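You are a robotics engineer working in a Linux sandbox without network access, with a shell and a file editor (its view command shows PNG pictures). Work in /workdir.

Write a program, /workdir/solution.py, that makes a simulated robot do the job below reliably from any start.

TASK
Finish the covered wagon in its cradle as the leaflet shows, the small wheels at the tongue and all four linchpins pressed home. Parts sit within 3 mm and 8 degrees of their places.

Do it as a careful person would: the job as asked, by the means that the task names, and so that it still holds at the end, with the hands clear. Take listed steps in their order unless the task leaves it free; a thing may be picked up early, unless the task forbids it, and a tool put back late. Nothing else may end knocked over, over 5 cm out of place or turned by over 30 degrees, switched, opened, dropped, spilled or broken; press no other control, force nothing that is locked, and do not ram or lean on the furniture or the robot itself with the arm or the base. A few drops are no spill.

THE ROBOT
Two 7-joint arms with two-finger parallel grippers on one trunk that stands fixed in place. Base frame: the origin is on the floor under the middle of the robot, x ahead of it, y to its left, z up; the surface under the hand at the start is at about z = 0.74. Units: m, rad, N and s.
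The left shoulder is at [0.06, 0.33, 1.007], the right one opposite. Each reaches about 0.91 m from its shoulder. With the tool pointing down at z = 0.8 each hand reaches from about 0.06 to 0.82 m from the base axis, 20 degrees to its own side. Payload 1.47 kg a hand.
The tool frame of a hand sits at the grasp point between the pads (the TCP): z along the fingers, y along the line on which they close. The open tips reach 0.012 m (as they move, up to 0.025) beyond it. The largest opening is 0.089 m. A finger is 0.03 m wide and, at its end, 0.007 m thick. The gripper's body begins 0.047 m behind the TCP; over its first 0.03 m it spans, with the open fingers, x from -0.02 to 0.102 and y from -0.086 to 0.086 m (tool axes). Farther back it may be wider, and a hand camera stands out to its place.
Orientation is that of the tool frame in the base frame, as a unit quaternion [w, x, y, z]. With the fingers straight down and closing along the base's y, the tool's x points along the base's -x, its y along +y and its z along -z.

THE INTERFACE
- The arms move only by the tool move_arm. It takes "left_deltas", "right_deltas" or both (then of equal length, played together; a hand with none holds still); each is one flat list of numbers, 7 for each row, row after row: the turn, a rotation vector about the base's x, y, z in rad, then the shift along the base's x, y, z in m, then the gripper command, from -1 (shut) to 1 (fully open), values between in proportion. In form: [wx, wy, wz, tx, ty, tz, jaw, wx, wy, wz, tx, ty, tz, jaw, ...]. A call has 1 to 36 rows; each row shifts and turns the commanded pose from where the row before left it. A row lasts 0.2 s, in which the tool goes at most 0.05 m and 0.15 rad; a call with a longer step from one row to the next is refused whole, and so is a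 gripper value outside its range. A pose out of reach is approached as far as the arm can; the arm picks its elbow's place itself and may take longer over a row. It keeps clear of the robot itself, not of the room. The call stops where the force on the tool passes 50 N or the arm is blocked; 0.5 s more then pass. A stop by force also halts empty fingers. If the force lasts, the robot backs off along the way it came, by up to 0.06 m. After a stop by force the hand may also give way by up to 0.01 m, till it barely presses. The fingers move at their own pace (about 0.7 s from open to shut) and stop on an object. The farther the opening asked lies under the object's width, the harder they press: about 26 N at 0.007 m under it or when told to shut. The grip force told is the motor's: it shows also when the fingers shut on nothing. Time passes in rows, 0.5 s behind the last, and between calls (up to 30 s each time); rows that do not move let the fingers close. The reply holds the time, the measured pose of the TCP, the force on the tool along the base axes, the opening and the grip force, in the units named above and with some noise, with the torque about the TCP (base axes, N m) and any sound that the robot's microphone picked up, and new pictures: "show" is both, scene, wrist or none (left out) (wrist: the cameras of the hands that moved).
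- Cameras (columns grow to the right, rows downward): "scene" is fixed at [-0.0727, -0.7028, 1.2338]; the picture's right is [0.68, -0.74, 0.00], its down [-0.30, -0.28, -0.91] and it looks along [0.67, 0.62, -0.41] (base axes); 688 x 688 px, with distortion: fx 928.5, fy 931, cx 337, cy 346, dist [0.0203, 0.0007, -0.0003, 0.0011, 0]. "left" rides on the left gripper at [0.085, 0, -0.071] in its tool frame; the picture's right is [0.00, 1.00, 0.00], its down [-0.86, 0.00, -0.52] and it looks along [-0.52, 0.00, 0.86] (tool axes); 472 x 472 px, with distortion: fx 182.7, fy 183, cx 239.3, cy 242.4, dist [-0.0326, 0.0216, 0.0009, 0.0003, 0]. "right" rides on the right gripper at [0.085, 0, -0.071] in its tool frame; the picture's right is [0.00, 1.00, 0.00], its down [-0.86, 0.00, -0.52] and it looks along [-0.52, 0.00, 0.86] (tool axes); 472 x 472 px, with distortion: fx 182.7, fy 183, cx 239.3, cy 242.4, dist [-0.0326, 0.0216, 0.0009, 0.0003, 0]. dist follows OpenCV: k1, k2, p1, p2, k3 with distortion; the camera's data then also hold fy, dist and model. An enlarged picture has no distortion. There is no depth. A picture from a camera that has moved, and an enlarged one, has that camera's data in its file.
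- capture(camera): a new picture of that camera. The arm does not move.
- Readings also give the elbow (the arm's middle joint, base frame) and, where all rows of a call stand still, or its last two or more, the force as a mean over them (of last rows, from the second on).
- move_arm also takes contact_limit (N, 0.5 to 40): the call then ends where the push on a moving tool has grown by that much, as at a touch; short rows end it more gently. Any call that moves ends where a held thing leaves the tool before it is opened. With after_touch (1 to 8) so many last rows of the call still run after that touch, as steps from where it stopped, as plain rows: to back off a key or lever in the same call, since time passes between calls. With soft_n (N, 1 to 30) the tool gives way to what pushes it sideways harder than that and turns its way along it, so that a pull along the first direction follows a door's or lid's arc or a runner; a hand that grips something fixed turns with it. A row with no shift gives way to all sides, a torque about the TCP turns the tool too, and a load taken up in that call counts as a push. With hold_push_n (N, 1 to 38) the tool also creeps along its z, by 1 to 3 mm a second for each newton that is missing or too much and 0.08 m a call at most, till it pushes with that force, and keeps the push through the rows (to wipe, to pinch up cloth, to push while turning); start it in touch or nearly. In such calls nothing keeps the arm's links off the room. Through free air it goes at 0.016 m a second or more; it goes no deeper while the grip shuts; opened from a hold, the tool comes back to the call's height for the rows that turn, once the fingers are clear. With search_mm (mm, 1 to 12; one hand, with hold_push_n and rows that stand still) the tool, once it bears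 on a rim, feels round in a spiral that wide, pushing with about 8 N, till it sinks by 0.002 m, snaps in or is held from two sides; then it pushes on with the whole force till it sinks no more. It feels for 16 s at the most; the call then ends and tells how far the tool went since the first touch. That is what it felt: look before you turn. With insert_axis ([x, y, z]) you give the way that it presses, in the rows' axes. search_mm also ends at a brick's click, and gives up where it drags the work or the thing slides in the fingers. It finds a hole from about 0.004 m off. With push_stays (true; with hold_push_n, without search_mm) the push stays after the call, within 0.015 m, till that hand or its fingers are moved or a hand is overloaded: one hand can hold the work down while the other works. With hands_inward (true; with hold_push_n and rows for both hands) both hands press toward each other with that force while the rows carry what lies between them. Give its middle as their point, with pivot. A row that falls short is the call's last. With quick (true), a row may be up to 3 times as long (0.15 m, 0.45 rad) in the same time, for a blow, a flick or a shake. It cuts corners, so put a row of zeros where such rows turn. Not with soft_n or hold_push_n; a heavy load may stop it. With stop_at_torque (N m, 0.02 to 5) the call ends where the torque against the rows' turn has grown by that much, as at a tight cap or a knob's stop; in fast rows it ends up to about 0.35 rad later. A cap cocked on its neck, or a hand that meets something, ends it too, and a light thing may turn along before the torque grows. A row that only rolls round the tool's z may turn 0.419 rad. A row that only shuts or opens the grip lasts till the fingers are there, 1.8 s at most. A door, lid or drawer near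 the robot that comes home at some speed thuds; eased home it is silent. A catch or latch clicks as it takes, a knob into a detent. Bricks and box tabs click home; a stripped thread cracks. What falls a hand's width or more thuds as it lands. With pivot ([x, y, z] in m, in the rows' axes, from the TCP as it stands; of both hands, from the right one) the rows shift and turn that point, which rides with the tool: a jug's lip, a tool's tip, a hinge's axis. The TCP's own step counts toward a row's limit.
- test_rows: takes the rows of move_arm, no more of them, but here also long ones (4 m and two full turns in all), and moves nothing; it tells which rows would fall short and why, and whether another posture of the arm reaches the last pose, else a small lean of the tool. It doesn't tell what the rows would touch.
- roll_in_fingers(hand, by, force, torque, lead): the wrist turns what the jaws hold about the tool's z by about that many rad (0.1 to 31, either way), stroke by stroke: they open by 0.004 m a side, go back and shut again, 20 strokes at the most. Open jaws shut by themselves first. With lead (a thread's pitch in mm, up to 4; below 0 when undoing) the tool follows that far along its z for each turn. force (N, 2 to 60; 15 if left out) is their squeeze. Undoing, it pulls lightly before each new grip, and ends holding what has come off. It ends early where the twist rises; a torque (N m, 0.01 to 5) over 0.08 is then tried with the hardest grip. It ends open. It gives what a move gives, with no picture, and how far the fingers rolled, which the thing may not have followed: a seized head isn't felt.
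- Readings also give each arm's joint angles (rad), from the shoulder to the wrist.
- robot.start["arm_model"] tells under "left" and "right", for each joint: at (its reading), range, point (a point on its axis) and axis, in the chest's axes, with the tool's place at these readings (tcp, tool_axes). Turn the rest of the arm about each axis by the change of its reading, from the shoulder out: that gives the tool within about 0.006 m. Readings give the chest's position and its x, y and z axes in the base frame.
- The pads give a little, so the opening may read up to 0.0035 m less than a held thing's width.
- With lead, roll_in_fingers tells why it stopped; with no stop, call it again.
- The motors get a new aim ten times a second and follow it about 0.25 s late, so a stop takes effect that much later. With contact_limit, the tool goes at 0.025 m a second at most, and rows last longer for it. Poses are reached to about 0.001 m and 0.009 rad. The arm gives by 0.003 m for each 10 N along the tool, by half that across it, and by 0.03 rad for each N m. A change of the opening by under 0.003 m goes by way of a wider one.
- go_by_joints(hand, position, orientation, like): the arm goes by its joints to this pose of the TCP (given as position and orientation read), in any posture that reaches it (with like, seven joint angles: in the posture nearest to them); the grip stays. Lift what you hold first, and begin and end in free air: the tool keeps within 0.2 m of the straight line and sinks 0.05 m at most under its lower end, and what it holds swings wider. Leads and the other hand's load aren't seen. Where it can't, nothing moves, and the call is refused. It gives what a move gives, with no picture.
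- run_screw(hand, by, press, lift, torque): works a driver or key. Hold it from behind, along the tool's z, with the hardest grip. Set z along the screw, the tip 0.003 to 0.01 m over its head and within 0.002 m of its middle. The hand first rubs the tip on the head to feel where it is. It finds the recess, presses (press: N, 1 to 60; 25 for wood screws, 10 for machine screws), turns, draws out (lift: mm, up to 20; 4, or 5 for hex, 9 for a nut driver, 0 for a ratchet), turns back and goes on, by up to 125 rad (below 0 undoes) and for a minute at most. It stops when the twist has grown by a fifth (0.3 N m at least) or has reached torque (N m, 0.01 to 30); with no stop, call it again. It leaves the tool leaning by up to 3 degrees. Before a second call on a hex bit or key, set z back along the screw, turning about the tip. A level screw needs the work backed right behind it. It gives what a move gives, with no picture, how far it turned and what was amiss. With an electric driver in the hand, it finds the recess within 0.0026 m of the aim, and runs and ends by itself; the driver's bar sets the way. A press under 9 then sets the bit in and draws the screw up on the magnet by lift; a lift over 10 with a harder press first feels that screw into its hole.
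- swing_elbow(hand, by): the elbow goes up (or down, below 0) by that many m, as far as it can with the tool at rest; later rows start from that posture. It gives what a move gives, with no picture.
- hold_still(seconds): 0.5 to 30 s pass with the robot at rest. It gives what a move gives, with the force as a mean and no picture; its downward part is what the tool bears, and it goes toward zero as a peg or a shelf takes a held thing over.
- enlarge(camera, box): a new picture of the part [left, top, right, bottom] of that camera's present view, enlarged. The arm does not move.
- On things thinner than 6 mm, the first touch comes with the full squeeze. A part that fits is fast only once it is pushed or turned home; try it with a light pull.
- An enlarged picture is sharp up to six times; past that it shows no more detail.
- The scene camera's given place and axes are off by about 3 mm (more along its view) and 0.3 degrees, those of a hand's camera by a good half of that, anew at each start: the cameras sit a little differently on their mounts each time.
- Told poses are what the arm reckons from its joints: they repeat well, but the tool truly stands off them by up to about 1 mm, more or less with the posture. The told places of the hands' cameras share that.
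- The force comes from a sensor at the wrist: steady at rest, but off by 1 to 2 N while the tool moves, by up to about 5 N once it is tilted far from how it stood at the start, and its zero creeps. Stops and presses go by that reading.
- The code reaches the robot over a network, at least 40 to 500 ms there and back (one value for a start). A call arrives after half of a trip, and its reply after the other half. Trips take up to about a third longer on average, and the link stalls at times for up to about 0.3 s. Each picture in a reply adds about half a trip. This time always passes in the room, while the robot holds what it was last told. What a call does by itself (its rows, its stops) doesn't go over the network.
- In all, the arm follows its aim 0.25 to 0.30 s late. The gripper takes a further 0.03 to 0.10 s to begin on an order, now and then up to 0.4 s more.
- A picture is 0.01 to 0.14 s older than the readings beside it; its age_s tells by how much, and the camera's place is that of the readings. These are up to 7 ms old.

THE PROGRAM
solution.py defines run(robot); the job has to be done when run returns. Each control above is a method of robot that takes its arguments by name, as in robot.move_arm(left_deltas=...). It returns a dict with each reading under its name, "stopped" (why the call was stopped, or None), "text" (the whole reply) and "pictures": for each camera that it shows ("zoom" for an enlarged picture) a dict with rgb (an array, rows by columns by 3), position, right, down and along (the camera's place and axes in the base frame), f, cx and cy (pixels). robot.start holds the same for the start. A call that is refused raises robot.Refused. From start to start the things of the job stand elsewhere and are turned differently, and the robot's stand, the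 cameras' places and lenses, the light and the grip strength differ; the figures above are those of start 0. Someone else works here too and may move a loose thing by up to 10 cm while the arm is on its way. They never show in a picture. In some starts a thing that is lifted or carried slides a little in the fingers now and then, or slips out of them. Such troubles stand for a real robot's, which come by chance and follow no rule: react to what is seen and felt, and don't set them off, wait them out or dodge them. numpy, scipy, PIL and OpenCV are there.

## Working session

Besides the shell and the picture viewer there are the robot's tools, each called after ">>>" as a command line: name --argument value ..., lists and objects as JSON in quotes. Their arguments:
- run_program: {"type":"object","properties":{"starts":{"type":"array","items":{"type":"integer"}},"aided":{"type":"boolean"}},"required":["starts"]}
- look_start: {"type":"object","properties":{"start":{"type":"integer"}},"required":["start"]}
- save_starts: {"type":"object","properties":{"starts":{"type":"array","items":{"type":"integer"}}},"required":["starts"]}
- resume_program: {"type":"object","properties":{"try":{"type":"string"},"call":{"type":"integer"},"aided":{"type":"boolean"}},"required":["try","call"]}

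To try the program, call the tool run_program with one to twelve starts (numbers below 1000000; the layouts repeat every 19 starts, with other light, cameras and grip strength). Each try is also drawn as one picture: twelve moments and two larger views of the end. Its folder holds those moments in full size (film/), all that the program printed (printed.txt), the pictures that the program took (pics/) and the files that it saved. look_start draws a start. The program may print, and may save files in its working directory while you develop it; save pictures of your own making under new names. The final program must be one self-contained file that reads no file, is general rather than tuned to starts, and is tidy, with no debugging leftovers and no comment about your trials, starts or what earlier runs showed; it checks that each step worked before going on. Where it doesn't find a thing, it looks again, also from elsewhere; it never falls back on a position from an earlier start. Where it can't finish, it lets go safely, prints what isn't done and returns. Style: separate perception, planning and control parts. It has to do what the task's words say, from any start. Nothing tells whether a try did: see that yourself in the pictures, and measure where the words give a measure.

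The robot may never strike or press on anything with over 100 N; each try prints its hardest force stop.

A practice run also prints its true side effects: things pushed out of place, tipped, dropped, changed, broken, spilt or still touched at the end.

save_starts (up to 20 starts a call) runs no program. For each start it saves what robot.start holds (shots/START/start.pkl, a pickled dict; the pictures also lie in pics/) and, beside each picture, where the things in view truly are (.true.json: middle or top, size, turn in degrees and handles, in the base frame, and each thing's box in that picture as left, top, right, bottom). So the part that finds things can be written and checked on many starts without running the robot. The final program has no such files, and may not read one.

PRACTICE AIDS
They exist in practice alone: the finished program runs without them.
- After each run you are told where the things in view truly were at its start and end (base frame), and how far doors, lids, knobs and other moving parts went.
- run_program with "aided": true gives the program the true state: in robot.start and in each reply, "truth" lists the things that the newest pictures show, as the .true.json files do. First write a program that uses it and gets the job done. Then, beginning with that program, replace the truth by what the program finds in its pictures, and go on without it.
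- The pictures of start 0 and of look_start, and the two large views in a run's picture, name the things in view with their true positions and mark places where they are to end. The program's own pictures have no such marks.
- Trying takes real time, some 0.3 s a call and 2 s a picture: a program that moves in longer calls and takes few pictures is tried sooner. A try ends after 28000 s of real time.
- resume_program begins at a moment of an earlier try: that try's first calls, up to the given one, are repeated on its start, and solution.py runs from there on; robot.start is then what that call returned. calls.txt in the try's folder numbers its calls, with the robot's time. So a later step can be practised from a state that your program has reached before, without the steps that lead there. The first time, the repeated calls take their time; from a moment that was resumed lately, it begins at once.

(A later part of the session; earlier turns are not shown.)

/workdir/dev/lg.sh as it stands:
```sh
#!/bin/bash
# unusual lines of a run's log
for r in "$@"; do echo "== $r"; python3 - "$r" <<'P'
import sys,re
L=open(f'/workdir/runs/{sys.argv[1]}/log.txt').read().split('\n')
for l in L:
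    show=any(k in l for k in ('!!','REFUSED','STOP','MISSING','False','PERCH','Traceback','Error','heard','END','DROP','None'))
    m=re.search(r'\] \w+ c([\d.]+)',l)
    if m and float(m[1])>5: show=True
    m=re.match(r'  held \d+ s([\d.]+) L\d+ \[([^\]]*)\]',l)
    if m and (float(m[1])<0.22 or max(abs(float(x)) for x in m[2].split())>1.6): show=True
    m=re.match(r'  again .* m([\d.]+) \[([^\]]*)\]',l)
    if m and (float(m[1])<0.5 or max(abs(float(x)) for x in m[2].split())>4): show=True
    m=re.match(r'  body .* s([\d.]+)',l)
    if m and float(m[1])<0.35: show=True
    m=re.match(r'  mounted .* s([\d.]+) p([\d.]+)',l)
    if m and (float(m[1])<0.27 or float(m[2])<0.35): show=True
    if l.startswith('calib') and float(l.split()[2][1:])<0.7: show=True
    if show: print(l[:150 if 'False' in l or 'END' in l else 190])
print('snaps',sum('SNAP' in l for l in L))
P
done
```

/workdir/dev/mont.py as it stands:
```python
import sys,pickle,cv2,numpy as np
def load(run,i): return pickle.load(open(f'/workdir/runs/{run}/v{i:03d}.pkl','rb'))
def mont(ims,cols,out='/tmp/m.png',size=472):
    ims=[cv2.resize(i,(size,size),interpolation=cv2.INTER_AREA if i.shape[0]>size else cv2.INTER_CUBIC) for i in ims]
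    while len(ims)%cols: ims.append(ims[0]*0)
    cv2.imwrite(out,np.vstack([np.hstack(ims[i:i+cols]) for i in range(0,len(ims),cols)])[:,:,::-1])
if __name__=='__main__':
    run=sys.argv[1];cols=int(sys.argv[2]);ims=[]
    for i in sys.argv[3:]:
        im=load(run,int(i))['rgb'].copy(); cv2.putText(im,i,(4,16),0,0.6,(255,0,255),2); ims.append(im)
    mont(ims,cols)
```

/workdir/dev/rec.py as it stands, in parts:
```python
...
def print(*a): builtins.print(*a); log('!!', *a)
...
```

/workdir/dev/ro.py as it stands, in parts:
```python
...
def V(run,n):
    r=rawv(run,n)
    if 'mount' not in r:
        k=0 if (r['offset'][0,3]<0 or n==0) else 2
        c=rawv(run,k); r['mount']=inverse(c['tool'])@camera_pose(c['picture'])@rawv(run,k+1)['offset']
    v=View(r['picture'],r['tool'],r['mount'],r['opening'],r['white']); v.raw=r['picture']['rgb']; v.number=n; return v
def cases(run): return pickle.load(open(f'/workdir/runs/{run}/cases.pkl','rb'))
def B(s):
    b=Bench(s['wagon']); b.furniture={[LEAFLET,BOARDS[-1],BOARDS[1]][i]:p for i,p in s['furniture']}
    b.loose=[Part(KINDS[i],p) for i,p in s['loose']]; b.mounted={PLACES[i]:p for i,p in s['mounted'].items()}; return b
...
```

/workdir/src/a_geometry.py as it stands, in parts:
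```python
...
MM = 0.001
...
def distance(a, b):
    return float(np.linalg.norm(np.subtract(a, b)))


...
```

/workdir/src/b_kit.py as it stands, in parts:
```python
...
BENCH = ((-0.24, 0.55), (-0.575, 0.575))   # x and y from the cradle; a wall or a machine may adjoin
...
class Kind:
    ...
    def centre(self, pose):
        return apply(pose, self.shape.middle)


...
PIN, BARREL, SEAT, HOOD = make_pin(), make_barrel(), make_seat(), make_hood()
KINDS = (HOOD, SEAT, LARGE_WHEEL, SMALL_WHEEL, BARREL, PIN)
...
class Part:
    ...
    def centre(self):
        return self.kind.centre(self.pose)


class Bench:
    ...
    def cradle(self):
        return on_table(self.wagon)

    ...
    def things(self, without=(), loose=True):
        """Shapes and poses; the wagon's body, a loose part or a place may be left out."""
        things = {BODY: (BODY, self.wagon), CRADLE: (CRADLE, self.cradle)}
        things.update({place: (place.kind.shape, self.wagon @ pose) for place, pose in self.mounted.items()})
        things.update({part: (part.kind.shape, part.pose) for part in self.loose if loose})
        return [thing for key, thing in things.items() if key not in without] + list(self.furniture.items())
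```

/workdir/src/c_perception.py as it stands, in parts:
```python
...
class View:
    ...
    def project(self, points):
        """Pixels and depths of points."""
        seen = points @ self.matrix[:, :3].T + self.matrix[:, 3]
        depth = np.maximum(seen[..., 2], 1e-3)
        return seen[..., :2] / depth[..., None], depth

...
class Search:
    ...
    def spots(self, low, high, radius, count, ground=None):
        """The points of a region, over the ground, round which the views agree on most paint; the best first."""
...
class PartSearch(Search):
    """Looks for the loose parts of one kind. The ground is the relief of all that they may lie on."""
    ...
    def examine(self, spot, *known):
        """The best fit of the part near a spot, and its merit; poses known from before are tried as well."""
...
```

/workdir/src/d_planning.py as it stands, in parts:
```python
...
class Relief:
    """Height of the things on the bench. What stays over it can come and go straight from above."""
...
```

>>> run_program --starts '[100,101,102,103,104,105,106,107,108,109]'

```text
start 100: the program ran to its end; ended at 1012 s after 715 calls; force stops 0; side effects: none; picture: runs/019_start100/film.png
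truly, at the start (base frame, m): small wagon wheel middle [0.382, 0.09, 0.772], turned 2.0 degrees; large wagon wheel middle [0.472, 0.09, 0.777], turned 179.0 degrees; water barrel middle [0.595, 0.294, 0.754], turned -102.0 degrees; wagon seat middle [0.272, -0.052, 0.758], turned -145.0 degrees; small wagon wheel middle [0.393, -0.28, 0.772], turned -12.0 degrees; large wagon wheel middle [0.48, -0.302, 0.777], turned 165.0 degrees; water barrel middle [0.357, -0.315, 0.763], turned 179.0 degrees; wagon hood middle [0.52, -0.474, 0.776], turned 42.0 degrees; linchpin middle [0.324, 0.219, 0.753], turned -111.0 degrees; linchpin middle [0.417, 0.224, 0.762], turned 90.0 degrees; linchpin middle [0.406, -0.312, 0.762], turned 19.0 degrees; linchpin middle [0.521, -0.349, 0.762], turned 11.0 degrees; wagon body middle [0.439, -0.085, 0.803], turned -90.0 degrees; seat and wheel board middle [0.43, 0.16, 0.753], turned -90.0 degrees; wagon cradle middle [0.45, -0.085, 0.781], turned -90.0 degrees; hood and wheel board middle [0.422, -0.359, 0.753], turned -104.0 degrees
truly, at the end (base frame, m): small wagon wheel middle [0.4, -0.126, 0.784], turned 180.0 degrees; large wagon wheel middle [0.495, -0.125, 0.789], turned 0.0 degrees; water barrel middle [0.532, -0.072, 0.822], turned -102.0 degrees; wagon seat middle [0.387, -0.085, 0.826], turned -90.0 degrees; small wagon wheel middle [0.4, -0.045, 0.784], turned 0.0 degrees; large wagon wheel middle [0.495, -0.047, 0.789], turned 180.0 degrees; water barrel middle [0.532, -0.099, 0.822], turned 90.0 degrees; wagon hood middle [0.456, -0.085, 0.851], turned -90.0 degrees; linchpin middle [0.495, -0.032, 0.795], turned -39.0 degrees; linchpin middle [0.4, -0.139, 0.79], turned 166.0 degrees; linchpin middle [0.4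, -0.032, 0.79], turned 52.0 degrees; linchpin middle [0.495, -0.139, 0.795], turned -93.0 degrees
truly, parts that move: mitre lock knob turns from 0 (shut) to 120 (open) degrees: -0 at the start, -0 to -0 on the way, -0 at the end; mitre gauge head turns from 0 (shut) to 60 (open) degrees: -0 at the start, -0 to -0 on the way, -0 at the end
right front linchpin: the linchpin slipped out of the fingers
Looking round: the right arm was stopped: stopped in row 1 (right hand): the held thing left the tool; the commanded pose is now the measured one
hood: the wagon does not show clearly

start 101: the program ran to its end; ended at 873 s after 619 calls; force stops 0; side effects: none; picture: runs/019_start101/film.png
truly, at the start (base frame, m): small wagon wheel middle [0.433, 0.186, 0.772], turned -3.0 degrees; large wagon wheel middle [0.523, 0.179, 0.777], turned 175.0 degrees; water barrel middle [0.452, 0.294, 0.763], turned 176.0 degrees; wagon seat middle [0.45, 0.451, 0.758], turned -51.0 degrees; small wagon wheel middle [0.432, -0.16, 0.772], turned -2.0 degrees; large wagon wheel middle [0.522, -0.16, 0.777], turned -179.0 degrees; water barrel middle [0.643, -0.243, 0.754], turned 173.0 degrees; wagon hood middle [0.442, -0.399, 0.77], turned 82.0 degrees; linchpin middle [0.481, 0.315, 0.755], turned 1.0 degrees; linchpin middle [0.588, 0.267, 0.753], turned 157.0 degrees; linchpin middle [0.407, -0.228, 0.762], turned -105.0 degrees; linchpin middle [0.559, -0.193, 0.762], turned -88.0 degrees; wagon body middle [0.489, 0.015, 0.803], turned -90.0 degrees; wagon cradle middle [0.5, 0.015, 0.781], turned -90.0 degrees; hood and wheel board middle [0.48, -0.23, 0.753], turned -90.0 degrees; seat and wheel board middle [0.486, 0.252, 0.753], turned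 -94.0 degrees
truly, at the end (base frame, m): small wagon wheel middle [0.45, -0.026, 0.784], turned 180.0 degrees; large wagon wheel middle [0.545, -0.025, 0.789], turned 180.0 degrees; water barrel middle [0.583, 0.001, 0.822], turned -33.0 degrees; wagon seat middle [0.437, 0.015, 0.826], turned -91.0 degrees; small wagon wheel middle [0.451, 0.054, 0.784], turned 0.0 degrees; large wagon wheel middle [0.545, 0.053, 0.789], turned 3.0 degrees; water barrel middle [0.582, 0.028, 0.822], turned -111.0 degrees; wagon hood middle [0.507, 0.015, 0.851], turned 90.0 degrees; linchpin middle [0.546, 0.068, 0.795], turned 32.0 degrees; linchpin middle [0.451, 0.068, 0.79], turned -126.0 degrees; linchpin middle [0.545, -0.039, 0.795], turned -90.0 degrees; linchpin middle [0.45, -0.039, 0.79], turned -76.0 degrees

start 102: the program ran to its end; ended at 1307 s after 772 calls; force stops 0; side effects: none; picture: runs/019_start102/film.png
truly, at the start (base frame, m): small wagon wheel middle [0.632, 0.09, 0.772], turned 2.0 degrees; large wagon wheel middle [0.722, 0.09, 0.777], turned 179.0 degrees; water barrel middle [0.809, 0.152, 0.754], turned -85.0 degrees; wagon seat middle [0.521, 0.243, 0.758], turned -173.0 degrees; small wagon wheel middle [0.635, -0.235, 0.772], turned -2.0 degrees; large wagon wheel middle [0.725, -0.236, 0.777], turned 180.0 degrees; water barrel middle [0.535, -0.065, 0.754], turned 96.0 degrees; wagon hood middle [0.521, -0.231, 0.77], turned -33.0 degrees; linchpin middle [0.552, 0.148, 0.753], turned 12.0 degrees; linchpin middle [0.708, 0.148, 0.765], turned -90.0 degrees; linchpin middle [0.61, -0.4, 0.762], turned 151.0 degrees; linchpin middle [0.731, -0.383, 0.762], turned -179.0 degrees; wagon body middle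 [0.689, -0.085, 0.803], turned -90.0 degrees; wagon cradle middle [0.7, -0.085, 0.781], turned -90.0 degrees; hood and wheel board middle [0.682, -0.305, 0.753], turned -91.0 degrees; seat and wheel board middle [0.68, 0.16, 0.753], turned -90.0 degrees
truly, at the end (base frame, m): small wagon wheel middle [0.65, -0.045, 0.784], turned 0.0 degrees; large wagon wheel middle [0.745, -0.046, 0.789], turned 0.0 degrees; water barrel middle [0.781, -0.072, 0.822], turned 79.0 degrees; wagon seat middle [0.636, -0.086, 0.826], turned -90.0 degrees; small wagon wheel middle [0.65, -0.125, 0.784], turned 0.0 degrees; large wagon wheel middle [0.744, -0.125, 0.789], turned 0.0 degrees; water barrel middle [0.781, -0.099, 0.822], turned 170.0 degrees; wagon hood middle [0.706, -0.085, 0.851], turned 90.0 degrees; linchpin middle [0.65, -0.032, 0.79], turned -94.0 degrees; linchpin middle [0.745, -0.032, 0.796], turned -32.0 degrees; linchpin middle [0.744, -0.139, 0.796], turned -134.0 degrees; linchpin middle [0.649, -0.139, 0.79], turned -33.0 degrees
left front wheel: the small wheel does not go on

start 103: the program ran to its end; ended at 783 s after 570 calls; force stops 0; side effects: none; picture: runs/019_start103/film.png
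truly, at the start (base frame, m): small wagon wheel middle [0.582, 0.14, 0.772], turned 2.0 degrees; large wagon wheel middle [0.672, 0.14, 0.777], turned 179.0 degrees; water barrel middle [0.55, 0.36, 0.754], turned 174.0 degrees; wagon seat middle [0.472, 0.039, 0.758], turned -45.0 degrees; small wagon wheel middle [0.582, -0.21, 0.772], turned 5.0 degrees; large wagon wheel middle [0.672, -0.21, 0.777], turned 179.0 degrees; water barrel middle [0.63, -0.156, 0.754], turned 169.0 degrees; wagon hood middle [0.678, -0.392, 0.777], turned 136.0 degrees; linchpin middle [0.532, 0.232, 0.753], turned -142.0 degrees; linchpin middle [0.658, 0.198, 0.765], turned -90.0 degrees; linchpin middle [0.626, -0.311, 0.762], turned 12.0 degrees; linchpin middle [0.767, -0.275, 0.753], turned -112.0 degrees; mitre lock knob middle [0.517, -0.72, 0.927], turned to -0.0 degrees (shut 0.0, open 120.0); mitre gauge head middle [0.517, -0.729, 0.885], turned to -0.0 degrees (shut 0.0, open 60.0); mitre gauge middle [0.517, -0.78, 0.87], turned -90.0 degrees; shortest rough log middle [0.625, -0.74, 0.877], turned -90.0 degrees
truly, at the end (base frame, m): small wagon wheel middle [0.601, 0.004, 0.784], turned 0.0 degrees; large wagon wheel middle [0.695, 0.003, 0.789], turned 180.0 degrees; water barrel middle [0.733, -0.022, 0.822], turned 144.0 degrees; wagon seat middle [0.587, -0.035, 0.826], turned -90.0 degrees; small wagon wheel middle [0.6, -0.076, 0.784], turned 180.0 degrees; large wagon wheel middle [0.695, -0.076, 0.789], turned 180.0 degrees; water barrel middle [0.732, -0.05, 0.822], turned -159.0 degrees; wagon hood middle [0.657, -0.035, 0.851], turned -90.0 degrees; linchpin middle [0.601, 0.018, 0.79], turned -68.0 degrees; linchpin middle [0.696, 0.018, 0.795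], turned 60.0 degrees; linchpin middle [0.6, -0.089, 0.79], turned 41.0 degrees; linchpin middle [0.695, -0.089, 0.796], turned -37.0 degrees
truly, parts that move: mitre lock knob turns from 0 (shut) to 120 (open) degrees: -0 at the start, -0 to -0 on the way, -0 at the end; mitre gauge head turns from 0 (shut) to 60 (open) degrees: -0 at the start, -0 to -0 on the way, -0 at the end

start 104: the program did not end by itself; ended at 196 s after 106 calls; force stops 0; side effects: none; picture: runs/019_start104/film.png
truly, at the start (base frame, m): small wagon wheel middle [0.382, 0.14, 0.772], turned 2.0 degrees; large wagon wheel middle [0.472, 0.14, 0.777], turned 179.0 degrees; water barrel middle [0.285, 0.001, 0.754], turned 60.0 degrees; wagon seat middle [0.583, 0.33, 0.758], turned 141.0 degrees; small wagon wheel middle [0.393, -0.263, 0.772], turned 7.0 degrees; large wagon wheel middle [0.483, -0.258, 0.777], turned -178.0 degrees; water barrel middle [0.255, -0.059, 0.754], turned 130.0 degrees; wagon hood middle [0.523, -0.383, 0.779], turned 83.0 degrees; linchpin middle [0.351, 0.179, 0.762], turned -121.0 degrees; linchpin middle [0.509, 0.223, 0.762], turned 138.0 degrees; linchpin middle [0.388, -0.351, 0.762], turned -77.0 degrees; linchpin middle [0.541, -0.294, 0.753], turned 135.0 degrees; wagon body middle [0.439, -0.035, 0.803], turned -90.0 degrees; wagon cradle middle [0.45, -0.035, 0.781], turned -90.0 degrees; seat and wheel board middle [0.43, 0.21, 0.753], turned -90.0 degrees; hood and wheel board middle [0.444, -0.33, 0.753], turned -87.0 degrees
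truly, at the end (base frame, m): small wagon wheel middle [0.382, 0.14, 0.772], turned 2.0 degrees; large wagon wheel middle [0.472, 0.14, 0.777], turned 179.0 degrees; water barrel middle [0.285, 0.001, 0.754], turned 60.0 degrees; wagon seat middle [0.583, 0.33, 0.758], turned 141.0 degrees; small wagon wheel middle [0.393, -0.263, 0.772], turned 7.0 degrees; large wagon wheel middle [0.483, -0.258, 0.777], turned -178.0 degrees; water barrel middle [0.255, -0.059, 0.754], turned 130.0 degrees; wagon hood middle [0.523, -0.383, 0.779], turned 83.0 degrees; linchpin middle [0.351, 0.179, 0.762], turned -121.0 degrees; linchpin middle [0.509, 0.223, 0.762], turned 138.0 degrees; linchpin middle [0.388, -0.351, 0.762], turned -77.0 degrees; linchpin middle [0.541, -0.294, 0.753], turned 135.0 degrees; seat and wheel board middle [0.43, 0.21, 0.753], turned -90.0 degrees

start 105: the program did not end by itself; ended at 207 s after 108 calls; force stops 0; side effects: none; picture: runs/019_start105/film.png
truly, at the start (base frame, m): small wagon wheel middle [0.515, 0.178, 0.772], turned 11.0 degrees; large wagon wheel middle [0.603, 0.194, 0.777], turned -170.0 degrees; water barrel middle [0.542, 0.112, 0.754], turned 176.0 degrees; wagon seat middle [0.447, 0.347, 0.765], turned 121.0 degrees; small wagon wheel middle [0.485, -0.155, 0.772], turned -2.0 degrees; large wagon wheel middle [0.575, -0.155, 0.777], turned -180.0 degrees; water barrel middle [0.368, -0.242, 0.754], turned -75.0 degrees; wagon hood middle [0.378, -0.119, 0.77], turned -36.0 degrees; linchpin middle [0.498, 0.306, 0.755], turned -177.0 degrees; linchpin middle [0.52, 0.312, 0.762], turned 24.0 degrees; linchpin middle [0.476, -0.252, 0.762], turned 143.0 degrees; linchpin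 middle [0.637, -0.193, 0.753], turned 36.0 degrees; seat and wheel board middle [0.55, 0.255, 0.753], turned -80.0 degrees; wagon body middle [0.539, 0.015, 0.803], turned -90.0 degrees; wagon cradle middle [0.55, 0.015, 0.781], turned -90.0 degrees
truly, at the end (base frame, m): small wagon wheel middle [0.515, 0.178, 0.772], turned 11.0 degrees; large wagon wheel middle [0.603, 0.194, 0.777], turned -170.0 degrees; water barrel middle [0.542, 0.112, 0.754], turned 176.0 degrees; wagon seat middle [0.447, 0.347, 0.765], turned 121.0 degrees; small wagon wheel middle [0.485, -0.155, 0.772], turned -2.0 degrees; large wagon wheel middle [0.575, -0.155, 0.777], turned -180.0 degrees; water barrel middle [0.368, -0.242, 0.754], turned -75.0 degrees; wagon hood middle [0.378, -0.119, 0.77], turned -36.0 degrees; linchpin middle [0.498, 0.306, 0.755], turned -177.0 degrees; linchpin middle [0.52, 0.312, 0.762], turned 24.0 degrees; linchpin middle [0.476, -0.252, 0.762], turned 143.0 degrees; linchpin middle [0.637, -0.193, 0.753], turned 36.0 degrees; seat and wheel board middle [0.55, 0.255, 0.753], turned -80.0 degrees

start 106: the program ran to its end; ended at 911 s after 664 calls; force stops 0; side effects: none; picture: runs/019_start106/film.png
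truly, at the start (base frame, m): small wagon wheel middle [0.383, 0.117, 0.772], turned -8.0 degrees; large wagon wheel middle [0.472, 0.103, 0.777], turned 171.0 degrees; water barrel middle [0.257, -0.052, 0.754], turned 134.0 degrees; wagon seat middle [0.384, 0.233, 0.767], turned -164.0 degrees; small wagon wheel middle [0.382, -0.21, 0.772], turned -2.0 degrees; large wagon wheel middle [0.472, -0.21, 0.777], turned -179.0 degrees; water barrel middle [0.368, -0.261, 0.763], turned 179.0 degrees; wagon hood middle [0.644, -0.329, 0.77], turned 164.0 degrees; linchpin middle [0.439, 0.268, 0.762], turned 153.0 degrees; linchpin middle [0.518, 0.218, 0.762], turned -176.0 degrees; linchpin middle [0.316, -0.269, 0.753], turned 25.0 degrees; linchpin middle [0.478, -0.24, 0.755], turned 1.0 degrees; wagon body middle [0.439, -0.035, 0.803], turned -90.0 degrees; wagon cradle middle [0.45, -0.035, 0.781], turned -90.0 degrees; hood and wheel board middle [0.43, -0.28, 0.753], turned -90.0 degrees; seat and wheel board middle [0.442, 0.178, 0.753], turned -99.0 degrees
truly, at the end (base frame, m): small wagon wheel middle [0.4, -0.075, 0.784], turned -180.0 degrees; large wagon wheel middle [0.496, -0.074, 0.789], turned 0.0 degrees; water barrel middle [0.532, -0.049, 0.822], turned -16.0 degrees; wagon seat middle [0.387, -0.036, 0.826], turned -89.0 degrees; small wagon wheel middle [0.4, 0.004, 0.784], turned -180.0 degrees; large wagon wheel middle [0.495, 0.003, 0.789], turned -180.0 degrees; water barrel middle [0.532, -0.021, 0.822], turned 73.0 degrees; wagon hood middle [0.457, -0.036, 0.851], turned -90.0 degrees; linchpin middle [0.401, -0.089, 0.79], turned -176.0 degrees; linchpin middle [0.496, -0.089, 0.795], turned 49.0 degrees; linchpin middle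 [0.4, 0.018, 0.79], turned 175.0 degrees; linchpin middle [0.495, 0.018, 0.795], turned 124.0 degrees
truly, parts that move: mitre lock knob turns from 0 (shut) to 120 (open) degrees: -0 at the start, -0 to -0 on the way, -0 at the end; mitre gauge head turns from 0 (shut) to 60 (open) degrees: -0 at the start, -0 to -0 on the way, -0 at the end

start 107: the program ran to its end; ended at 863 s after 602 calls; force stops 0; side effects: none; picture: runs/019_start107/film.png
truly, at the start (base frame, m): small wagon wheel middle [0.532, 0.09, 0.772], turned 2.0 degrees; large wagon wheel middle [0.622, 0.09, 0.777], turned 180.0 degrees; water barrel middle [0.441, 0.222, 0.754], turned -9.0 degrees; wagon seat middle [0.721, 0.083, 0.758], turned -135.0 degrees; small wagon wheel middle [0.532, -0.26, 0.772], turned 2.0 degrees; large wagon wheel middle [0.622, -0.26, 0.777], turned 179.0 degrees; water barrel middle [0.436, -0.21, 0.754], turned 146.0 degrees; wagon hood middle [0.504, -0.469, 0.775], turned -14.0 degrees; linchpin middle [0.509, 0.194, 0.762], turned 124.0 degrees; linchpin middle [0.674, 0.21, 0.762], turned 82.0 degrees; linchpin middle [0.436, -0.287, 0.753], turned -155.0 degrees; linchpin middle [0.608, -0.318, 0.765], turned -90.0 degrees; wagon body middle [0.589, -0.085, 0.803], turned -90.0 degrees; wagon cradle middle [0.6, -0.085, 0.781], turned -90.0 degrees; hood and wheel board middle [0.58, -0.33, 0.753], turned -90.0 degrees; seat and wheel board middle [0.58, 0.16, 0.753], turned -90.0 degrees
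truly, at the end (base frame, m): small wagon wheel middle [0.55, -0.047, 0.784], turned 0.0 degrees; large wagon wheel middle [0.645, -0.046, 0.789], turned 0.0 degrees; water barrel middle [0.682, -0.098, 0.822], turned -35.0 degrees; wagon seat middle [0.537, -0.086, 0.826], turned -89.0 degrees; small wagon wheel middle [0.55, -0.126, 0.784], turned -180.0 degrees; large wagon wheel middle [0.645, -0.124, 0.789], turned 0.0 degrees; water barrel middle [0.682, -0.07, 0.822], turned 101.0 degrees; wagon hood middle [0.606, -0.086, 0.851], turned 90.0 degrees; linchpin middle [0.645, -0.138, 0.795], turned 176.0 degrees; linchpin middle [0.549, -0.032, 0.79], turned 158.0 degrees; linchpin middle [0.55, -0.139, 0.79], turned -170.0 degrees; linchpin middle [0.644, -0.032, 0.795], turned 58.0 degrees

start 108: the program ran to its end; ended at 867 s after 606 calls; force stops 0; side effects: none; picture: runs/019_start108/film.png
truly, at the start (base frame, m): small wagon wheel middle [0.432, 0.09, 0.772], turned 2.0 degrees; large wagon wheel middle [0.522, 0.09, 0.777], turned 179.0 degrees; water barrel middle [0.55, 0.183, 0.763], turned 179.0 degrees; wagon seat middle [0.455, 0.305, 0.758], turned -107.0 degrees; small wagon wheel middle [0.432, -0.26, 0.772], turned 6.0 degrees; large wagon wheel middle [0.522, -0.26, 0.777], turned 178.0 degrees; water barrel middle [0.321, -0.106, 0.754], turned -63.0 degrees; wagon hood middle [0.485, -0.42, 0.779], turned 77.0 degrees; linchpin middle [0.443, 0.124, 0.762], turned 39.0 degrees; linchpin middle [0.5, 0.125, 0.762], turned 179.0 degrees; linchpin middle [0.444, -0.337, 0.762], turned 69.0 degrees; linchpin middle [0.59, -0.396, 0.753], turned 9.0 degrees; wagon body middle [0.489, -0.085, 0.803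], turned -90.0 degrees; wagon cradle middle [0.5, -0.085, 0.781], turned -90.0 degrees; seat and wheel board middle [0.48, 0.16, 0.753], turned -90.0 degrees; hood and wheel board middle [0.48, -0.33, 0.753], turned -90.0 degrees
truly, at the end (base frame, m): small wagon wheel middle [0.451, -0.126, 0.784], turned 0.0 degrees; large wagon wheel middle [0.546, -0.125, 0.789], turned 0.0 degrees; water barrel middle [0.582, -0.071, 0.822], turned -136.0 degrees; wagon seat middle [0.437, -0.086, 0.826], turned -90.0 degrees; small wagon wheel middle [0.451, -0.047, 0.784], turned 0.0 degrees; large wagon wheel middle [0.545, -0.047, 0.789], turned -180.0 degrees; water barrel middle [0.583, -0.099, 0.822], turned -92.0 degrees; wagon hood middle [0.507, -0.085, 0.851], turned 90.0 degrees; linchpin middle [0.545, -0.139, 0.795], turned 37.0 degrees; linchpin middle [0.545, -0.032, 0.795], turned -158.0 degrees; linchpin middle [0.451, -0.032, 0.79], turned -109.0 degrees; linchpin middle [0.45, -0.139, 0.79], turned -19.0 degrees

start 109: the program ran to its end; ended at 915 s after 590 calls; force stops 0; side effects: none; picture: runs/019_start109/film.png
truly, at the start (base frame, m): small wagon wheel middle [0.543, 0.085, 0.772], turned -1.0 degrees; large wagon wheel middle [0.633, 0.081, 0.777], turned 177.0 degrees; water barrel middle [0.732, 0.335, 0.754], turned -113.0 degrees; wagon seat middle [0.524, 0.32, 0.758], turned 72.0 degrees; small wagon wheel middle [0.532, -0.26, 0.772], turned -2.0 degrees; large wagon wheel middle [0.622, -0.26, 0.777], turned -180.0 degrees; water barrel middle [0.414, -0.126, 0.754], turned 16.0 degrees; wagon hood middle [0.573, -0.498, 0.77], turned -133.0 degrees; linchpin middle [0.493, 0.124, 0.753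], turned 21.0 degrees; linchpin middle [0.652, 0.183, 0.762], turned -167.0 degrees; linchpin middle [0.578, -0.369, 0.762], turned 111.0 degrees; linchpin middle [0.673, -0.357, 0.762], turned -169.0 degrees; wagon body middle [0.589, -0.085, 0.803], turned -90.0 degrees; wagon cradle middle [0.6, -0.085, 0.781], turned -90.0 degrees; seat and wheel board middle [0.595, 0.153, 0.753], turned -93.0 degrees; hood and wheel board middle [0.58, -0.33, 0.753], turned -90.0 degrees
truly, at the end (base frame, m): small wagon wheel middle [0.55, -0.046, 0.784], turned -180.0 degrees; large wagon wheel middle [0.645, -0.046, 0.789], turned 0.0 degrees; water barrel middle [0.682, -0.071, 0.822], turned 127.0 degrees; wagon seat middle [0.536, -0.086, 0.826], turned -90.0 degrees; small wagon wheel middle [0.55, -0.126, 0.784], turned -179.0 degrees; large wagon wheel middle [0.645, -0.125, 0.789], turned 0.0 degrees; water barrel middle [0.682, -0.099, 0.822], turned 92.0 degrees; wagon hood middle [0.606, -0.085, 0.851], turned -90.0 degrees; linchpin middle [0.645, -0.139, 0.795], turned -59.0 degrees; linchpin middle [0.55, -0.032, 0.79], turned 165.0 degrees; linchpin middle [0.55, -0.139, 0.79], turned 9.0 degrees; linchpin middle [0.645, -0.032, 0.795], turned -18.0 degrees
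truly, parts that move: mitre lock knob turns from 0 (shut) to 120 (open) degrees: -0 at the start, -0 to -0 on the way, -0 at the end; mitre gauge head turns from 0 (shut) to 60 (open) degrees: -0 at the start, -0 to -0 on the way, -0 at the end
```

```bash
cd /workdir/runs; for s in 104 105; do echo "=== $s"; cat 019_start$s/printed.txt | tail -20; tail -8 019_start$s/log.txt | cut -c1-420; tail -4 019_start$s/calls.txt | cut -c1-200; ls -la --time-style=full-iso 019_start$s | grep -v ' v0' ; ls 019_start$s | grep -c '^v'; done; free -m; nproc; dmesg 2>/dev/null | tail -5; cat /sys/fs/cgroup/memory.max /sys/fs/cgroup/memory.events 2>/dev/null
```

```text
=== 104
calib 0 s0.83 [0.4 0.9 1.8][-0.0 -0.0 -0.0]
calib 2 s0.79 [-1.3 -0.1 -0.4][-0.0  0.0  0.1]
cradle [450.6 -35.8 740.0]
PARTS 4 19 ho[  71 -347   39]t0 se[133 366  18]t0 ba[-196  -24   14]t0 li[ -63 -316   23]t0 ba[-166   36   14]t0 li[-99 215  23]t0 la[ 22 175  37]t90 sm[-68 175  31]t90 li[  89 -258   14]t0 la[  32 -222   35]t90 sm[ -58 -226   32]t90
PARTS 4 35 ho[  72 -348   39]t0 se[133 366  18]t0 li[-100  215   23]t0 li[ -63 -315   23]t0 ba[-165   36   14]t0 ba[-196  -24   14]t0 la[  31 -223   36]t90 sm[ -58 -227   31]t90 la[ 22 175  37]t90 sm[-68 175  32]t90 li[  88 -259   14]t0 li[ 64 259  23]t0
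103 194.2 s go_by_joints
104 195.1 s move_arm
105 195.3 s enlarge
106 195.6 s enlarge
total 35292
drwxr-xr-x  4 agent agent    4096 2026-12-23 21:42:10.505821217 +0000 .
drwxr-xr-x 58 agent agent    4096 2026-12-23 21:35:03.305803199 +0000 ..
-rw-r--r--  1 agent agent    2105 1970-01-01 00:00:00.000000000 +0000 calls.txt
-rw-r--r--  1 agent agent    5184 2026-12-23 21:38:45.099840848 +0000 cases.pkl
drwxr-xr-x  2 agent agent    4096 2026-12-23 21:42:10.493821217 +0000 film
-rw-r--r--  1 agent agent 1055812 1970-01-01 00:00:00.000000000 +0000 film.png
-rw-r--r--  1 agent agent     607 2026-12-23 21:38:45.099840848 +0000 log.txt
drwxr-xr-x  2 agent agent    4096 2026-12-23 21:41:57.321820661 +0000 pics
-rw-r--r--  1 agent agent       0 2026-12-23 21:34:02.931826106 +0000 printed.txt
-rw-r--r--  1 agent agent  116100 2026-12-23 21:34:02.403351678 +0000 solution.py
52
=== 105
calib 0 s0.71 [ 1.5  1.2 -1.7][-0.0  0.1  0.1]
calib 2 s0.80 [-0.7  1.8 -0.6][-0.0  0.0  0.1]
cradle [551.6  14.4 740.0]
calib 4 s0.77 [ 0.0 -0.0 -0.0][0.0 0.0 0.0]
PARTS 5 20 li[-53 292  15]t90 se[-104  333   25]t20 ba[-184 -256   14]t0 ba[-9 98 14]t0 li[ -77 -265   23]t0 sm[-36 164  32]t90 ho[-174 -133   30]t0 li[-30 299  23]t0 la[ 53 179  37]t90 la[  24 -170   35]t90 sm[ -67 -169   30]t90
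PARTS 5 36 li[-53 292  15]t90 ba[-9 98 14]t0 se[-104  332   25]t19 li[-30 298  23]t0 ba[-183 -256   14]t0 li[ -75 -266   23]t0 la[ 52 179  37]t90 sm[-36 164  32]t90 ho[-174 -133   30]t0 la[  23 -171   35]t90 sm[ -67 -170   30]t90 li[  86 -209   14]t0
105 204.0 s go_by_joints
106 205.5 s move_arm
107 206.1 s enlarge
108 206.9 s enlarge
total 35976
drwxr-xr-x  4 agent agent    4096 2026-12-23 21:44:04.605826030 +0000 .
drwxr-xr-x 58 agent agent    4096 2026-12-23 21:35:03.305803199 +0000 ..
-rw-r--r--  1 agent agent    2166 1970-01-01 00:00:00.000000000 +0000 calls.txt
-rw-r--r--  1 agent agent    5184 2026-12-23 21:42:08.545736024 +0000 cases.pkl
drwxr-xr-x  2 agent agent    4096 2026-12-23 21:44:04.301826017 +0000 film
-rw-r--r--  1 agent agent 1085406 1970-01-01 00:00:00.000000000 +0000 film.png
-rw-r--r--  1 agent agent     646 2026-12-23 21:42:08.545736024 +0000 log.txt
drwxr-xr-x  2 agent agent    4096 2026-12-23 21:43:20.257824159 +0000 pics
-rw-r--r--  1 agent agent       0 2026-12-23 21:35:00.776688440 +0000 printed.txt
-rw-r--r--  1 agent agent  116100 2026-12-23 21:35:00.258060889 +0000 solution.py
53
               total        used        free      shared  buff/cache   available
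Mem:            3984         359        2911          13         946        3624
Swap:              0           0           0
2
```

```bash
cd /workdir/dev; ./lg.sh 019_start10{0,1,2,3,6,7,8,9} | cut -c1-170
```

```text
== 019_start100
!! right front linchpin: the linchpin slipped out of the fingers
  STOP 365 move_arm stopped in row 1 (right hand): the held thing left the tool; the commanded pose is now the measured one
!! Looking round: the right arm was stopped: stopped in row 1 (right hand): the held thing left the tool; the commanded pose is now the measured one
right rear linchpin [call 450, 1057s] right c12.0 short7 lean52 cant-0 cam-170 held [-7.3  0.0 28.0] at [-115.9  213.6   15.0]
  again [102, 103] m0.48 [-0.0  0.2  0.0][-0.0  0.0 -1.5] low9.0 tw2
  again [123, 124] m0.56 [-14.5 -44.3  -6.6][-2.7 -7.1 -6.4] low-0.8 tw10
  body [126] s0.09 L548 [ 0.4  0.3 -0.4][ 0.4 -0.1  0.4] #616
!! hood: the wagon does not show clearly
  STOP 619 move_arm stopped in row 22 (right hand): the force on the tool changed by as much as was asked; the commanded pose now lies on the row's line, as far along as 
  held 149 s0.38 L952 [-0.3  0.1 -1.7][-0.2  0.3 -0.1]
  body [150, 152] s0.31 L526 [ 0.4  0.8 -1.2][0.4 0.8 0.7] #687
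END 715 1497 cpu 178 {'go_by_joints': [84.0, 282.0, 366.0], 'move_arm': [473.0, 671.0, 646.0], 'enlarge': [158.0, 160.0, 0.0]}
snaps 4
== 019_start101
  body [31, 33] s0.32 L105 [-1.0  1.6 -0.0][-0.3  0.2 -0.6] #121
right rear linchpin [call 396, 976s] left c14.0 short0 PERCH lean0 cant0 cam1 held [-4.0  0.0 21.8] at [-19.8 300.9  15.0]
right rear linchpin [call 414, 1008s] left c9.5 short0 lean60 cant-0 cam90 held [-8.1  0.0 28.6] at [ 39.7 290.1  15.0]
  again [83, 84] m0.45 [0.8 0.1 0.0][-0.0 -0.0 -1.2] low9.0 tw1
END 619 1337 cpu 134 {'go_by_joints': [68.0, 320.0, 259.0], 'move_arm': [436.0, 644.0, 614.0], 'enlarge': [115.0, 128.0, 0.0]}
snaps 4
== 019_start102
  body [23] s0.31 L518 [-0.3  0.1 -0.3][ 4.9 -0.2  0.1] #58
  body [23, 25] s0.26 L992 [-0.5  1.5 -0.1][8.8 0.1 0.1] #61
 21.0:0.1/0.1a0.9 20.1:0.3/0.2a0.4 18.9:0.4/0.2a0.6 18.0:1.7/0.2a0.2 18.0:4.0/1.4a0.4 17.9:3.8/0.9a0.1 17.7:3.1/0.4a0.2 False lean9 cant-0 cam90 off [
  body [27] s0.29 L455 [-0.5  1.5 -0.3][10.5  0.4 -0.0] #73
 19.4:0.0/0.4a0.6 18.3:0.4/0.4a0.4 18.3:2.5/1.2a0.2 18.2:3.7/1.1a0.3 18.3:3.3/1.2a0.3 18.2:3.3/0.8a0.3 18.3:3.1/0.7a0.3 18.3:2.5/1.5a0.4 18.2:3.7/1.0a
  body [29] s0.28 L450 [-0.6  1.3 -0.3][ 9.5  0.5 -0.7] #88
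 20.5:-0.2/0.1a0.9 20.9:0.0/0.3a0.9 19.1:0.0/0.2a0.5 18.2:0.1/0.2a0.5 18.2:2.5/0.9a0.7 18.2:3.7/1.1a0.6 18.1:3.5/0.8a0.5 18.2:2.5/1.1a0.2 18.2:2.7/1.0
  body [31] s0.31 L449 [-0.8  1.9 -0.1][10.9  0.7 -0.0] #105
 20.9:0.0/0.3a1.2 19.6:0.0/0.2a0.1 18.6:0.1/0.4a0.5 18.3:2.5/0.6a0.3 18.3:3.4/1.4a0.2 18.2:3.4/1.1a0.1 18.2:2.9/0.5a0.1 False lean11 cant-1 cam90 off 
  body [33] s0.30 L458 [-0.5  1.1  0.4][ 8.9  0.1 -0.8] #117
 19.9:-0.1/0.3a0.8 18.2:0.2/0.0a0.5 18.0:1.2/0.3a0.4 17.9:3.8/1.2a0.4 17.8:2.8/0.7a0.3 False lean9 cant-0 cam89 off [ -0.4 -17.7  -2.3]
  body [35] s0.28 L462 [-0.8  1.8  0.6][11.1  0.5  0.0] #127
 21.0:-0.2/0.3a0.8 21.0:-0.1/0.2a0.8 19.9:-0.0/0.1a0.5 18.6:0.5/0.4a0.5 18.5:2.3/0.5a0.0 18.4:3.9/1.3a0.4 18.4:4.0/0.9a0.6 18.4:3.9/0.9a0.5 18.4:2.9/0
  body [37] s0.28 L458 [-0.8  1.3  0.5][ 9.4  0.7 -0.6] #141
 21.1:-0.1/0.2a1.1 19.5:-0.1/0.2a0.1 19.0:-0.3/0.3a0.6 18.4:2.2/0.8a0.4 18.0:4.1/1.5a0.2 18.0:3.9/1.1a0.4 18.2:3.3/1.0a0.5 18.2:2.7/0.4a0.5 False lean
  body [39] s0.28 L451 [-0.8  1.9  0.5][10.1  0.6 -0.2] #154
 19.2:0.1/0.2a0.4 18.4:0.1/0.1a0.4 18.3:2.5/0.5a0.2 18.2:3.9/0.4a0.3 False lean10 cant-1 cam89 off [ -0.2 -17.9  -3.4]
!! left front wheel: the small wheel does not go on
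  held 60 s0.57 L502 [ -0.4   0.1 -10.9][0.2 0.2 0.2]
right rear linchpin [call 543, 1348s] right c11.0 short7 lean30 cant-0 cam29 held [-15.9   0.0  27.1] at [  6.8 233.3  25.9]
right rear linchpin [call 550, 1361s] right c13.9 short7 lean30 cant-0 cam30 held [-17.4   0.0  28.6] at [  6.4 233.6  22.3]
right barrel [call 634, 1544s] left c7.8 short0 PERCH lean22 cant-0 cam-14 held [-1.5  0.0 19.6] at [108.1 235.3  14.0]
END 772 1825 cpu 186 {'go_by_joints': [57.0, 224.0, 327.0], 'move_arm': [561.0, 1098.0, 979.0], 'enlarge': [154.0, 212.0, 0.0]}
snaps 4
== 019_start103
  body [61, 63] s0.33 L1006 [-3.0  0.9 -0.2][0.2 0.2 0.9] #294
  again [73, 74] m0.62 [ 0.1 -0.1 -4.4][-0.0 -0.0 -0.6] low10.4 tw1
right rear linchpin [call 376, 923s] left c6.7 short0 lean0 cant-0 cam-60 held [-12.0   0.0  29.6] at [  7.7 234.0  23.9]
  held 75 s0.48 L67 [-1.7  0.0 -1.0][-0.5  0.3  0.2]
  held 96 s0.44 L433 [0.1 0.0 1.7][0.3 0.1 0.0]
END 570 1245 cpu 128 {'go_by_joints': [41.0, 147.0, 195.0], 'move_arm': [417.0, 625.0, 588.0], 'enlarge': [112.0, 240.0, 0.0]}
snaps 4
== 019_start106
right rear linchpin [call 395, 991s] left c11.7 short0 lean45 cant-0 cam-90 held [-6.5  0.0 27.4] at [  27.6 -203.4   15.0]
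 9.5:0.2/0.1a0.2 8.4:0.2/0.1a0.6 7.4:-0.0/0.1a0.1 7.0:2.4/0.7a0.2 6.9:4.7/1.9a0.2 6.9:3.9/0.3a0.3 False lean-16 cant0 cam0 off [ 0.3 -0.3  6.9]
 9.3:-0.1/0.4a0.6 8.5:-0.2/0.5a0.6 7.3:-0.3/0.3a0.4 7.2:-0.1/0.3a1.0 6.5:1.0/0.4a0.5 6.4:3.6/0.4a1.0 False lean-16 cant0 cam1 off [ 0.1 -0.6  6.4]
 9.6:0.1/0.2a0.2 7.7:0.5/0.5a0.2 6.9:0.5/0.3a0.3 6.5:1.5/0.4a0.4 6.5:3.0/0.6a0.3 False lean-16 cant1 cam1 off [0.1 0.1 6.5]
 9.8:0.2/0.2a0.7 8.6:0.3/0.4a0.5 7.2:0.1/0.2a0.5 6.8:1.6/0.4a0.4 6.6:4.5/1.1a0.5 6.6:4.5/0.8a0.5 6.6:4.2/0.4a0.5 False lean-16 cant1 cam1 off [ 0.0 -0
 9.6:0.1/0.3a0.7 8.4:0.1/0.0a0.2 7.1:0.3/0.2a0.5 6.6:1.0/0.3a0.4 6.4:4.3/1.1a0.3 6.5:2.9/1.4a0.4 6.5:3.1/0.7a0.4 False lean-16 cant1 cam1 off [0.1 0.5
 9.9:-0.1/0.1a0.2 7.7:0.1/0.3a0.2 6.6:0.1/0.2a0.4 6.4:1.6/0.5a0.5 6.1:4.4/1.1a0.3 6.1:4.4/1.1a0.3 6.3:2.8/1.0a0.2 6.3:2.9/0.1a0.4 False lean-17 cant1 
END 664 1432 cpu 135 {'go_by_joints': [67.0, 206.0, 249.0], 'move_arm': [473.0, 823.0, 662.0], 'enlarge': [124.0, 143.0, 0.0]}
snaps 4
== 019_start107
right rear linchpin [call 377, 926s] right c8.6 short0 lean15 cant0 cam-59 held [-15.5   0.0  29.4] at [   5.5 -233.7   22.1]
  again [73, 74] m0.72 [0.3 0.5 4.4][-0.0 -0.0 -0.7] low13.0 tw1
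right barrel [call 457, 1071s] left c12.9 short0 PERCH lean-23 cant-0 cam166 held [-5.5  0.0 22.1] at [-165.1 -124.8   14.0]
right barrel [call 478, 1109s] left c6.3 short0 lean-23 cant0 cam45 held [-7.7  0.0 23.4] at [-160.1  100.3   11.4]
  held 92 s0.59 L232 [ 1.8  0.0 -1.5][ 0.1 -3.6  0.1]
END 602 1289 cpu 131 {'go_by_joints': [54.0, 178.0, 241.0], 'move_arm': [433.0, 637.0, 622.0], 'enlarge': [115.0, 131.0, 0.0]}
snaps 4
== 019_start108
right rear linchpin [call 385, 985s] right c23.0 short0 PERCH lean-30 cant-0 cam-91 held [-5.0  0.0 28.4] at [ -0.8 211.6  22.5]
right rear linchpin [call 407, 1026s] right c11.2 short7 lean52 cant-0 cam180 held [-7.3  0.0 28.0] at [-180.0  220.2    6.0]
END 606 1365 cpu 132 {'go_by_joints': [64.0, 201.0, 238.0], 'move_arm': [427.0, 769.0, 629.0], 'enlarge': [115.0, 134.0, 0.0]}
snaps 4
== 019_start109
  again [87, 88] m0.47 [ 0.0 -0.2  0.0][-0.0  0.0 -1.0] low0.0 tw1
  REFUSED 481 go_by_joints it found no way there; nothing moved [0.47, 0.94, 0.0, 0.92, 0.38, 1.13, 1.9] [-0.02, 0.61, 0.05, 1.7, -0.47, 0.53, -2.24]
  REFUSED 483 go_by_joints it found no way there; nothing moved [0.47, 0.94, 0.0, 0.92, 0.38, 1.13, 1.9] [0.22, 0.78, 0.03, 1.31, -0.04, 0.83, -0.18]
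END 590 1348 cpu 132 {'go_by_joints': [50.0, 179.0, 239.0], 'move_arm': [426.0, 789.0, 676.0], 'enlarge': [112.0, 137.0, 0.0]}
snaps 4
```

```bash
cd /workdir/dev; export OMP_NUM_THREADS=1 OPENBLAS_NUM_THREADS=1; grep -n "paints\|\.rgb\|paint_maps\|\.free\|uncovered" ../src/*.py rec.py ro.py; cat > t_miss.py <<'E'
from ro import *
ims=[]
for run,rel in (('019_start104',(64,259,23)),('019_start105',(86,-209,14))):
    cs=[c for c in cases(run) if c['f']=='parts'];c=cs[0];b=B(c['bench']);vs=[V(run,n) for n in c['views']]
    P=[P for k,P in cs[1]['out'] if KINDS[k] is PIN and distance(PIN.centre(P),b.cradle[:3,3]+np.array(rel)*MM)<0.005][0]
    ground=Relief(b.cradle,b.things(loose=False));S=PartSearch(PIN,vs,b,ground);ctr=PIN.centre(P)
    low, high = (b.cradle[:3, 3] + (*corner, z) for corner, z in zip(np.transpose(BENCH), (0.006, 0.135)));low[0], high[0] = low[0] - 0.01, low[0] + 0.56
    sp=S.spots(low,high,PIN.shape.radius,12,ground);print(run,[((s-b.cradle[:3,3])*1e3).round().astype(int).tolist() for s in sp])
    f,m=S.examine(ctr,P);print(m,f.support,f.length)
    near=sorted(S.near(ctr),key=lambda p:distance(p[0].eye,ctr)/p[0].focal)
    for v,paint in near[:5]:
        u,w=v.project(ctr)[0];im=cv2.getRectSubPix(v.raw,(70,70),(float(u),float(w)));pm=cv2.getRectSubPix(paint,(70,70),(float(u),float(w)))
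        im=cv2.resize(im,(280,280),interpolation=cv2.INTER_CUBIC);im[:70,:70]=(pm*255)[...,None];cv2.putText(im,str(v.number),(80,22),0,0.8,(255,0,255),2);ims.append(im)
    while len(ims)%5: ims.append(ims[0]*0)
mont(ims,5,size=280)
E
python3 t_miss.py
```

```text
../src/c_perception.py:20:def paint_maps(rgb, white):
../src/c_perception.py:46:        self.rgb = cv2.GaussianBlur(picture["rgb"].astype(np.float32), (0, 0), 0.8)
../src/c_perception.py:47:        self.size, self.white = len(self.rgb), white
../src/c_perception.py:48:        gx, gy = (cv2.Scharr(self.rgb, -1, *order, scale=1 / 32) for order in ((1, 0), (0, 1)))
../src/c_perception.py:49:        level = cv2.dilate(self.rgb.max(2), np.ones((9, 9), np.uint8)) + 15
../src/c_perception.py:53:    def paints(self):
../src/c_perception.py:54:        return paint_maps(self.rgb, self.white)
../src/c_perception.py:68:    def uncovered(self, screens):
../src/c_perception.py:197:    rgb = view.sample(view.rgb, spots, 0)[0]
../src/c_perception.py:210:        self.free = [view.uncovered(covers) for view in views]
../src/c_perception.py:211:        self.maps = [np.where(free > 0, view.paints[paint], np.float32(0.4)) for view, free in zip(views, self.free)]
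../src/c_perception.py:218:        for view, free, paint in zip(self.views, self.free, self.maps):
../src/c_perception.py:240:        return [(view, paint) for view, free, paint in zip(self.views, self.free, self.maps)
../src/c_perception.py:396:            light = view.sample(view.rgb, apply(end, spots), 0)[0, :, 0] + 6
../src/c_perception.py:480:    samples = [view.sample(view.paints[kind.paint], points, 0)[0][view.shows(points, [view.gripper, *screens])]
../src/e_control.py:389:                self.free_hand()
../src/e_control.py:491:        for step in (self.free_hand, self.pilot.park):
019_start104 [[-62, -315, 30], [58, 257, 30], [90, -259, 18], [-98, 213, 30], [-58, -335, 78], [26, 253, 120], [46, -255, 114], [-126, 225, 126], [70, -259, 60], [38, 209, 102], [42, 289, 84], [-54, -355, 126]]
0.4002711115861542 0.2444691553758511 0.2403000440646003
019_start105 [[-54, 285, 18], [-30, 297, 30], [-78, -267, 30], [-50, 305, 54], [86, -207, 12], [-106, 273, 132], [-46, 325, 96], [-78, 281, 72], [-66, -299, 84], [-42, 197, 132], [-42, 345, 132], [-66, -211, 102]]
0.36570785520365123 0.26095236206380473 0.21777240352945287
```

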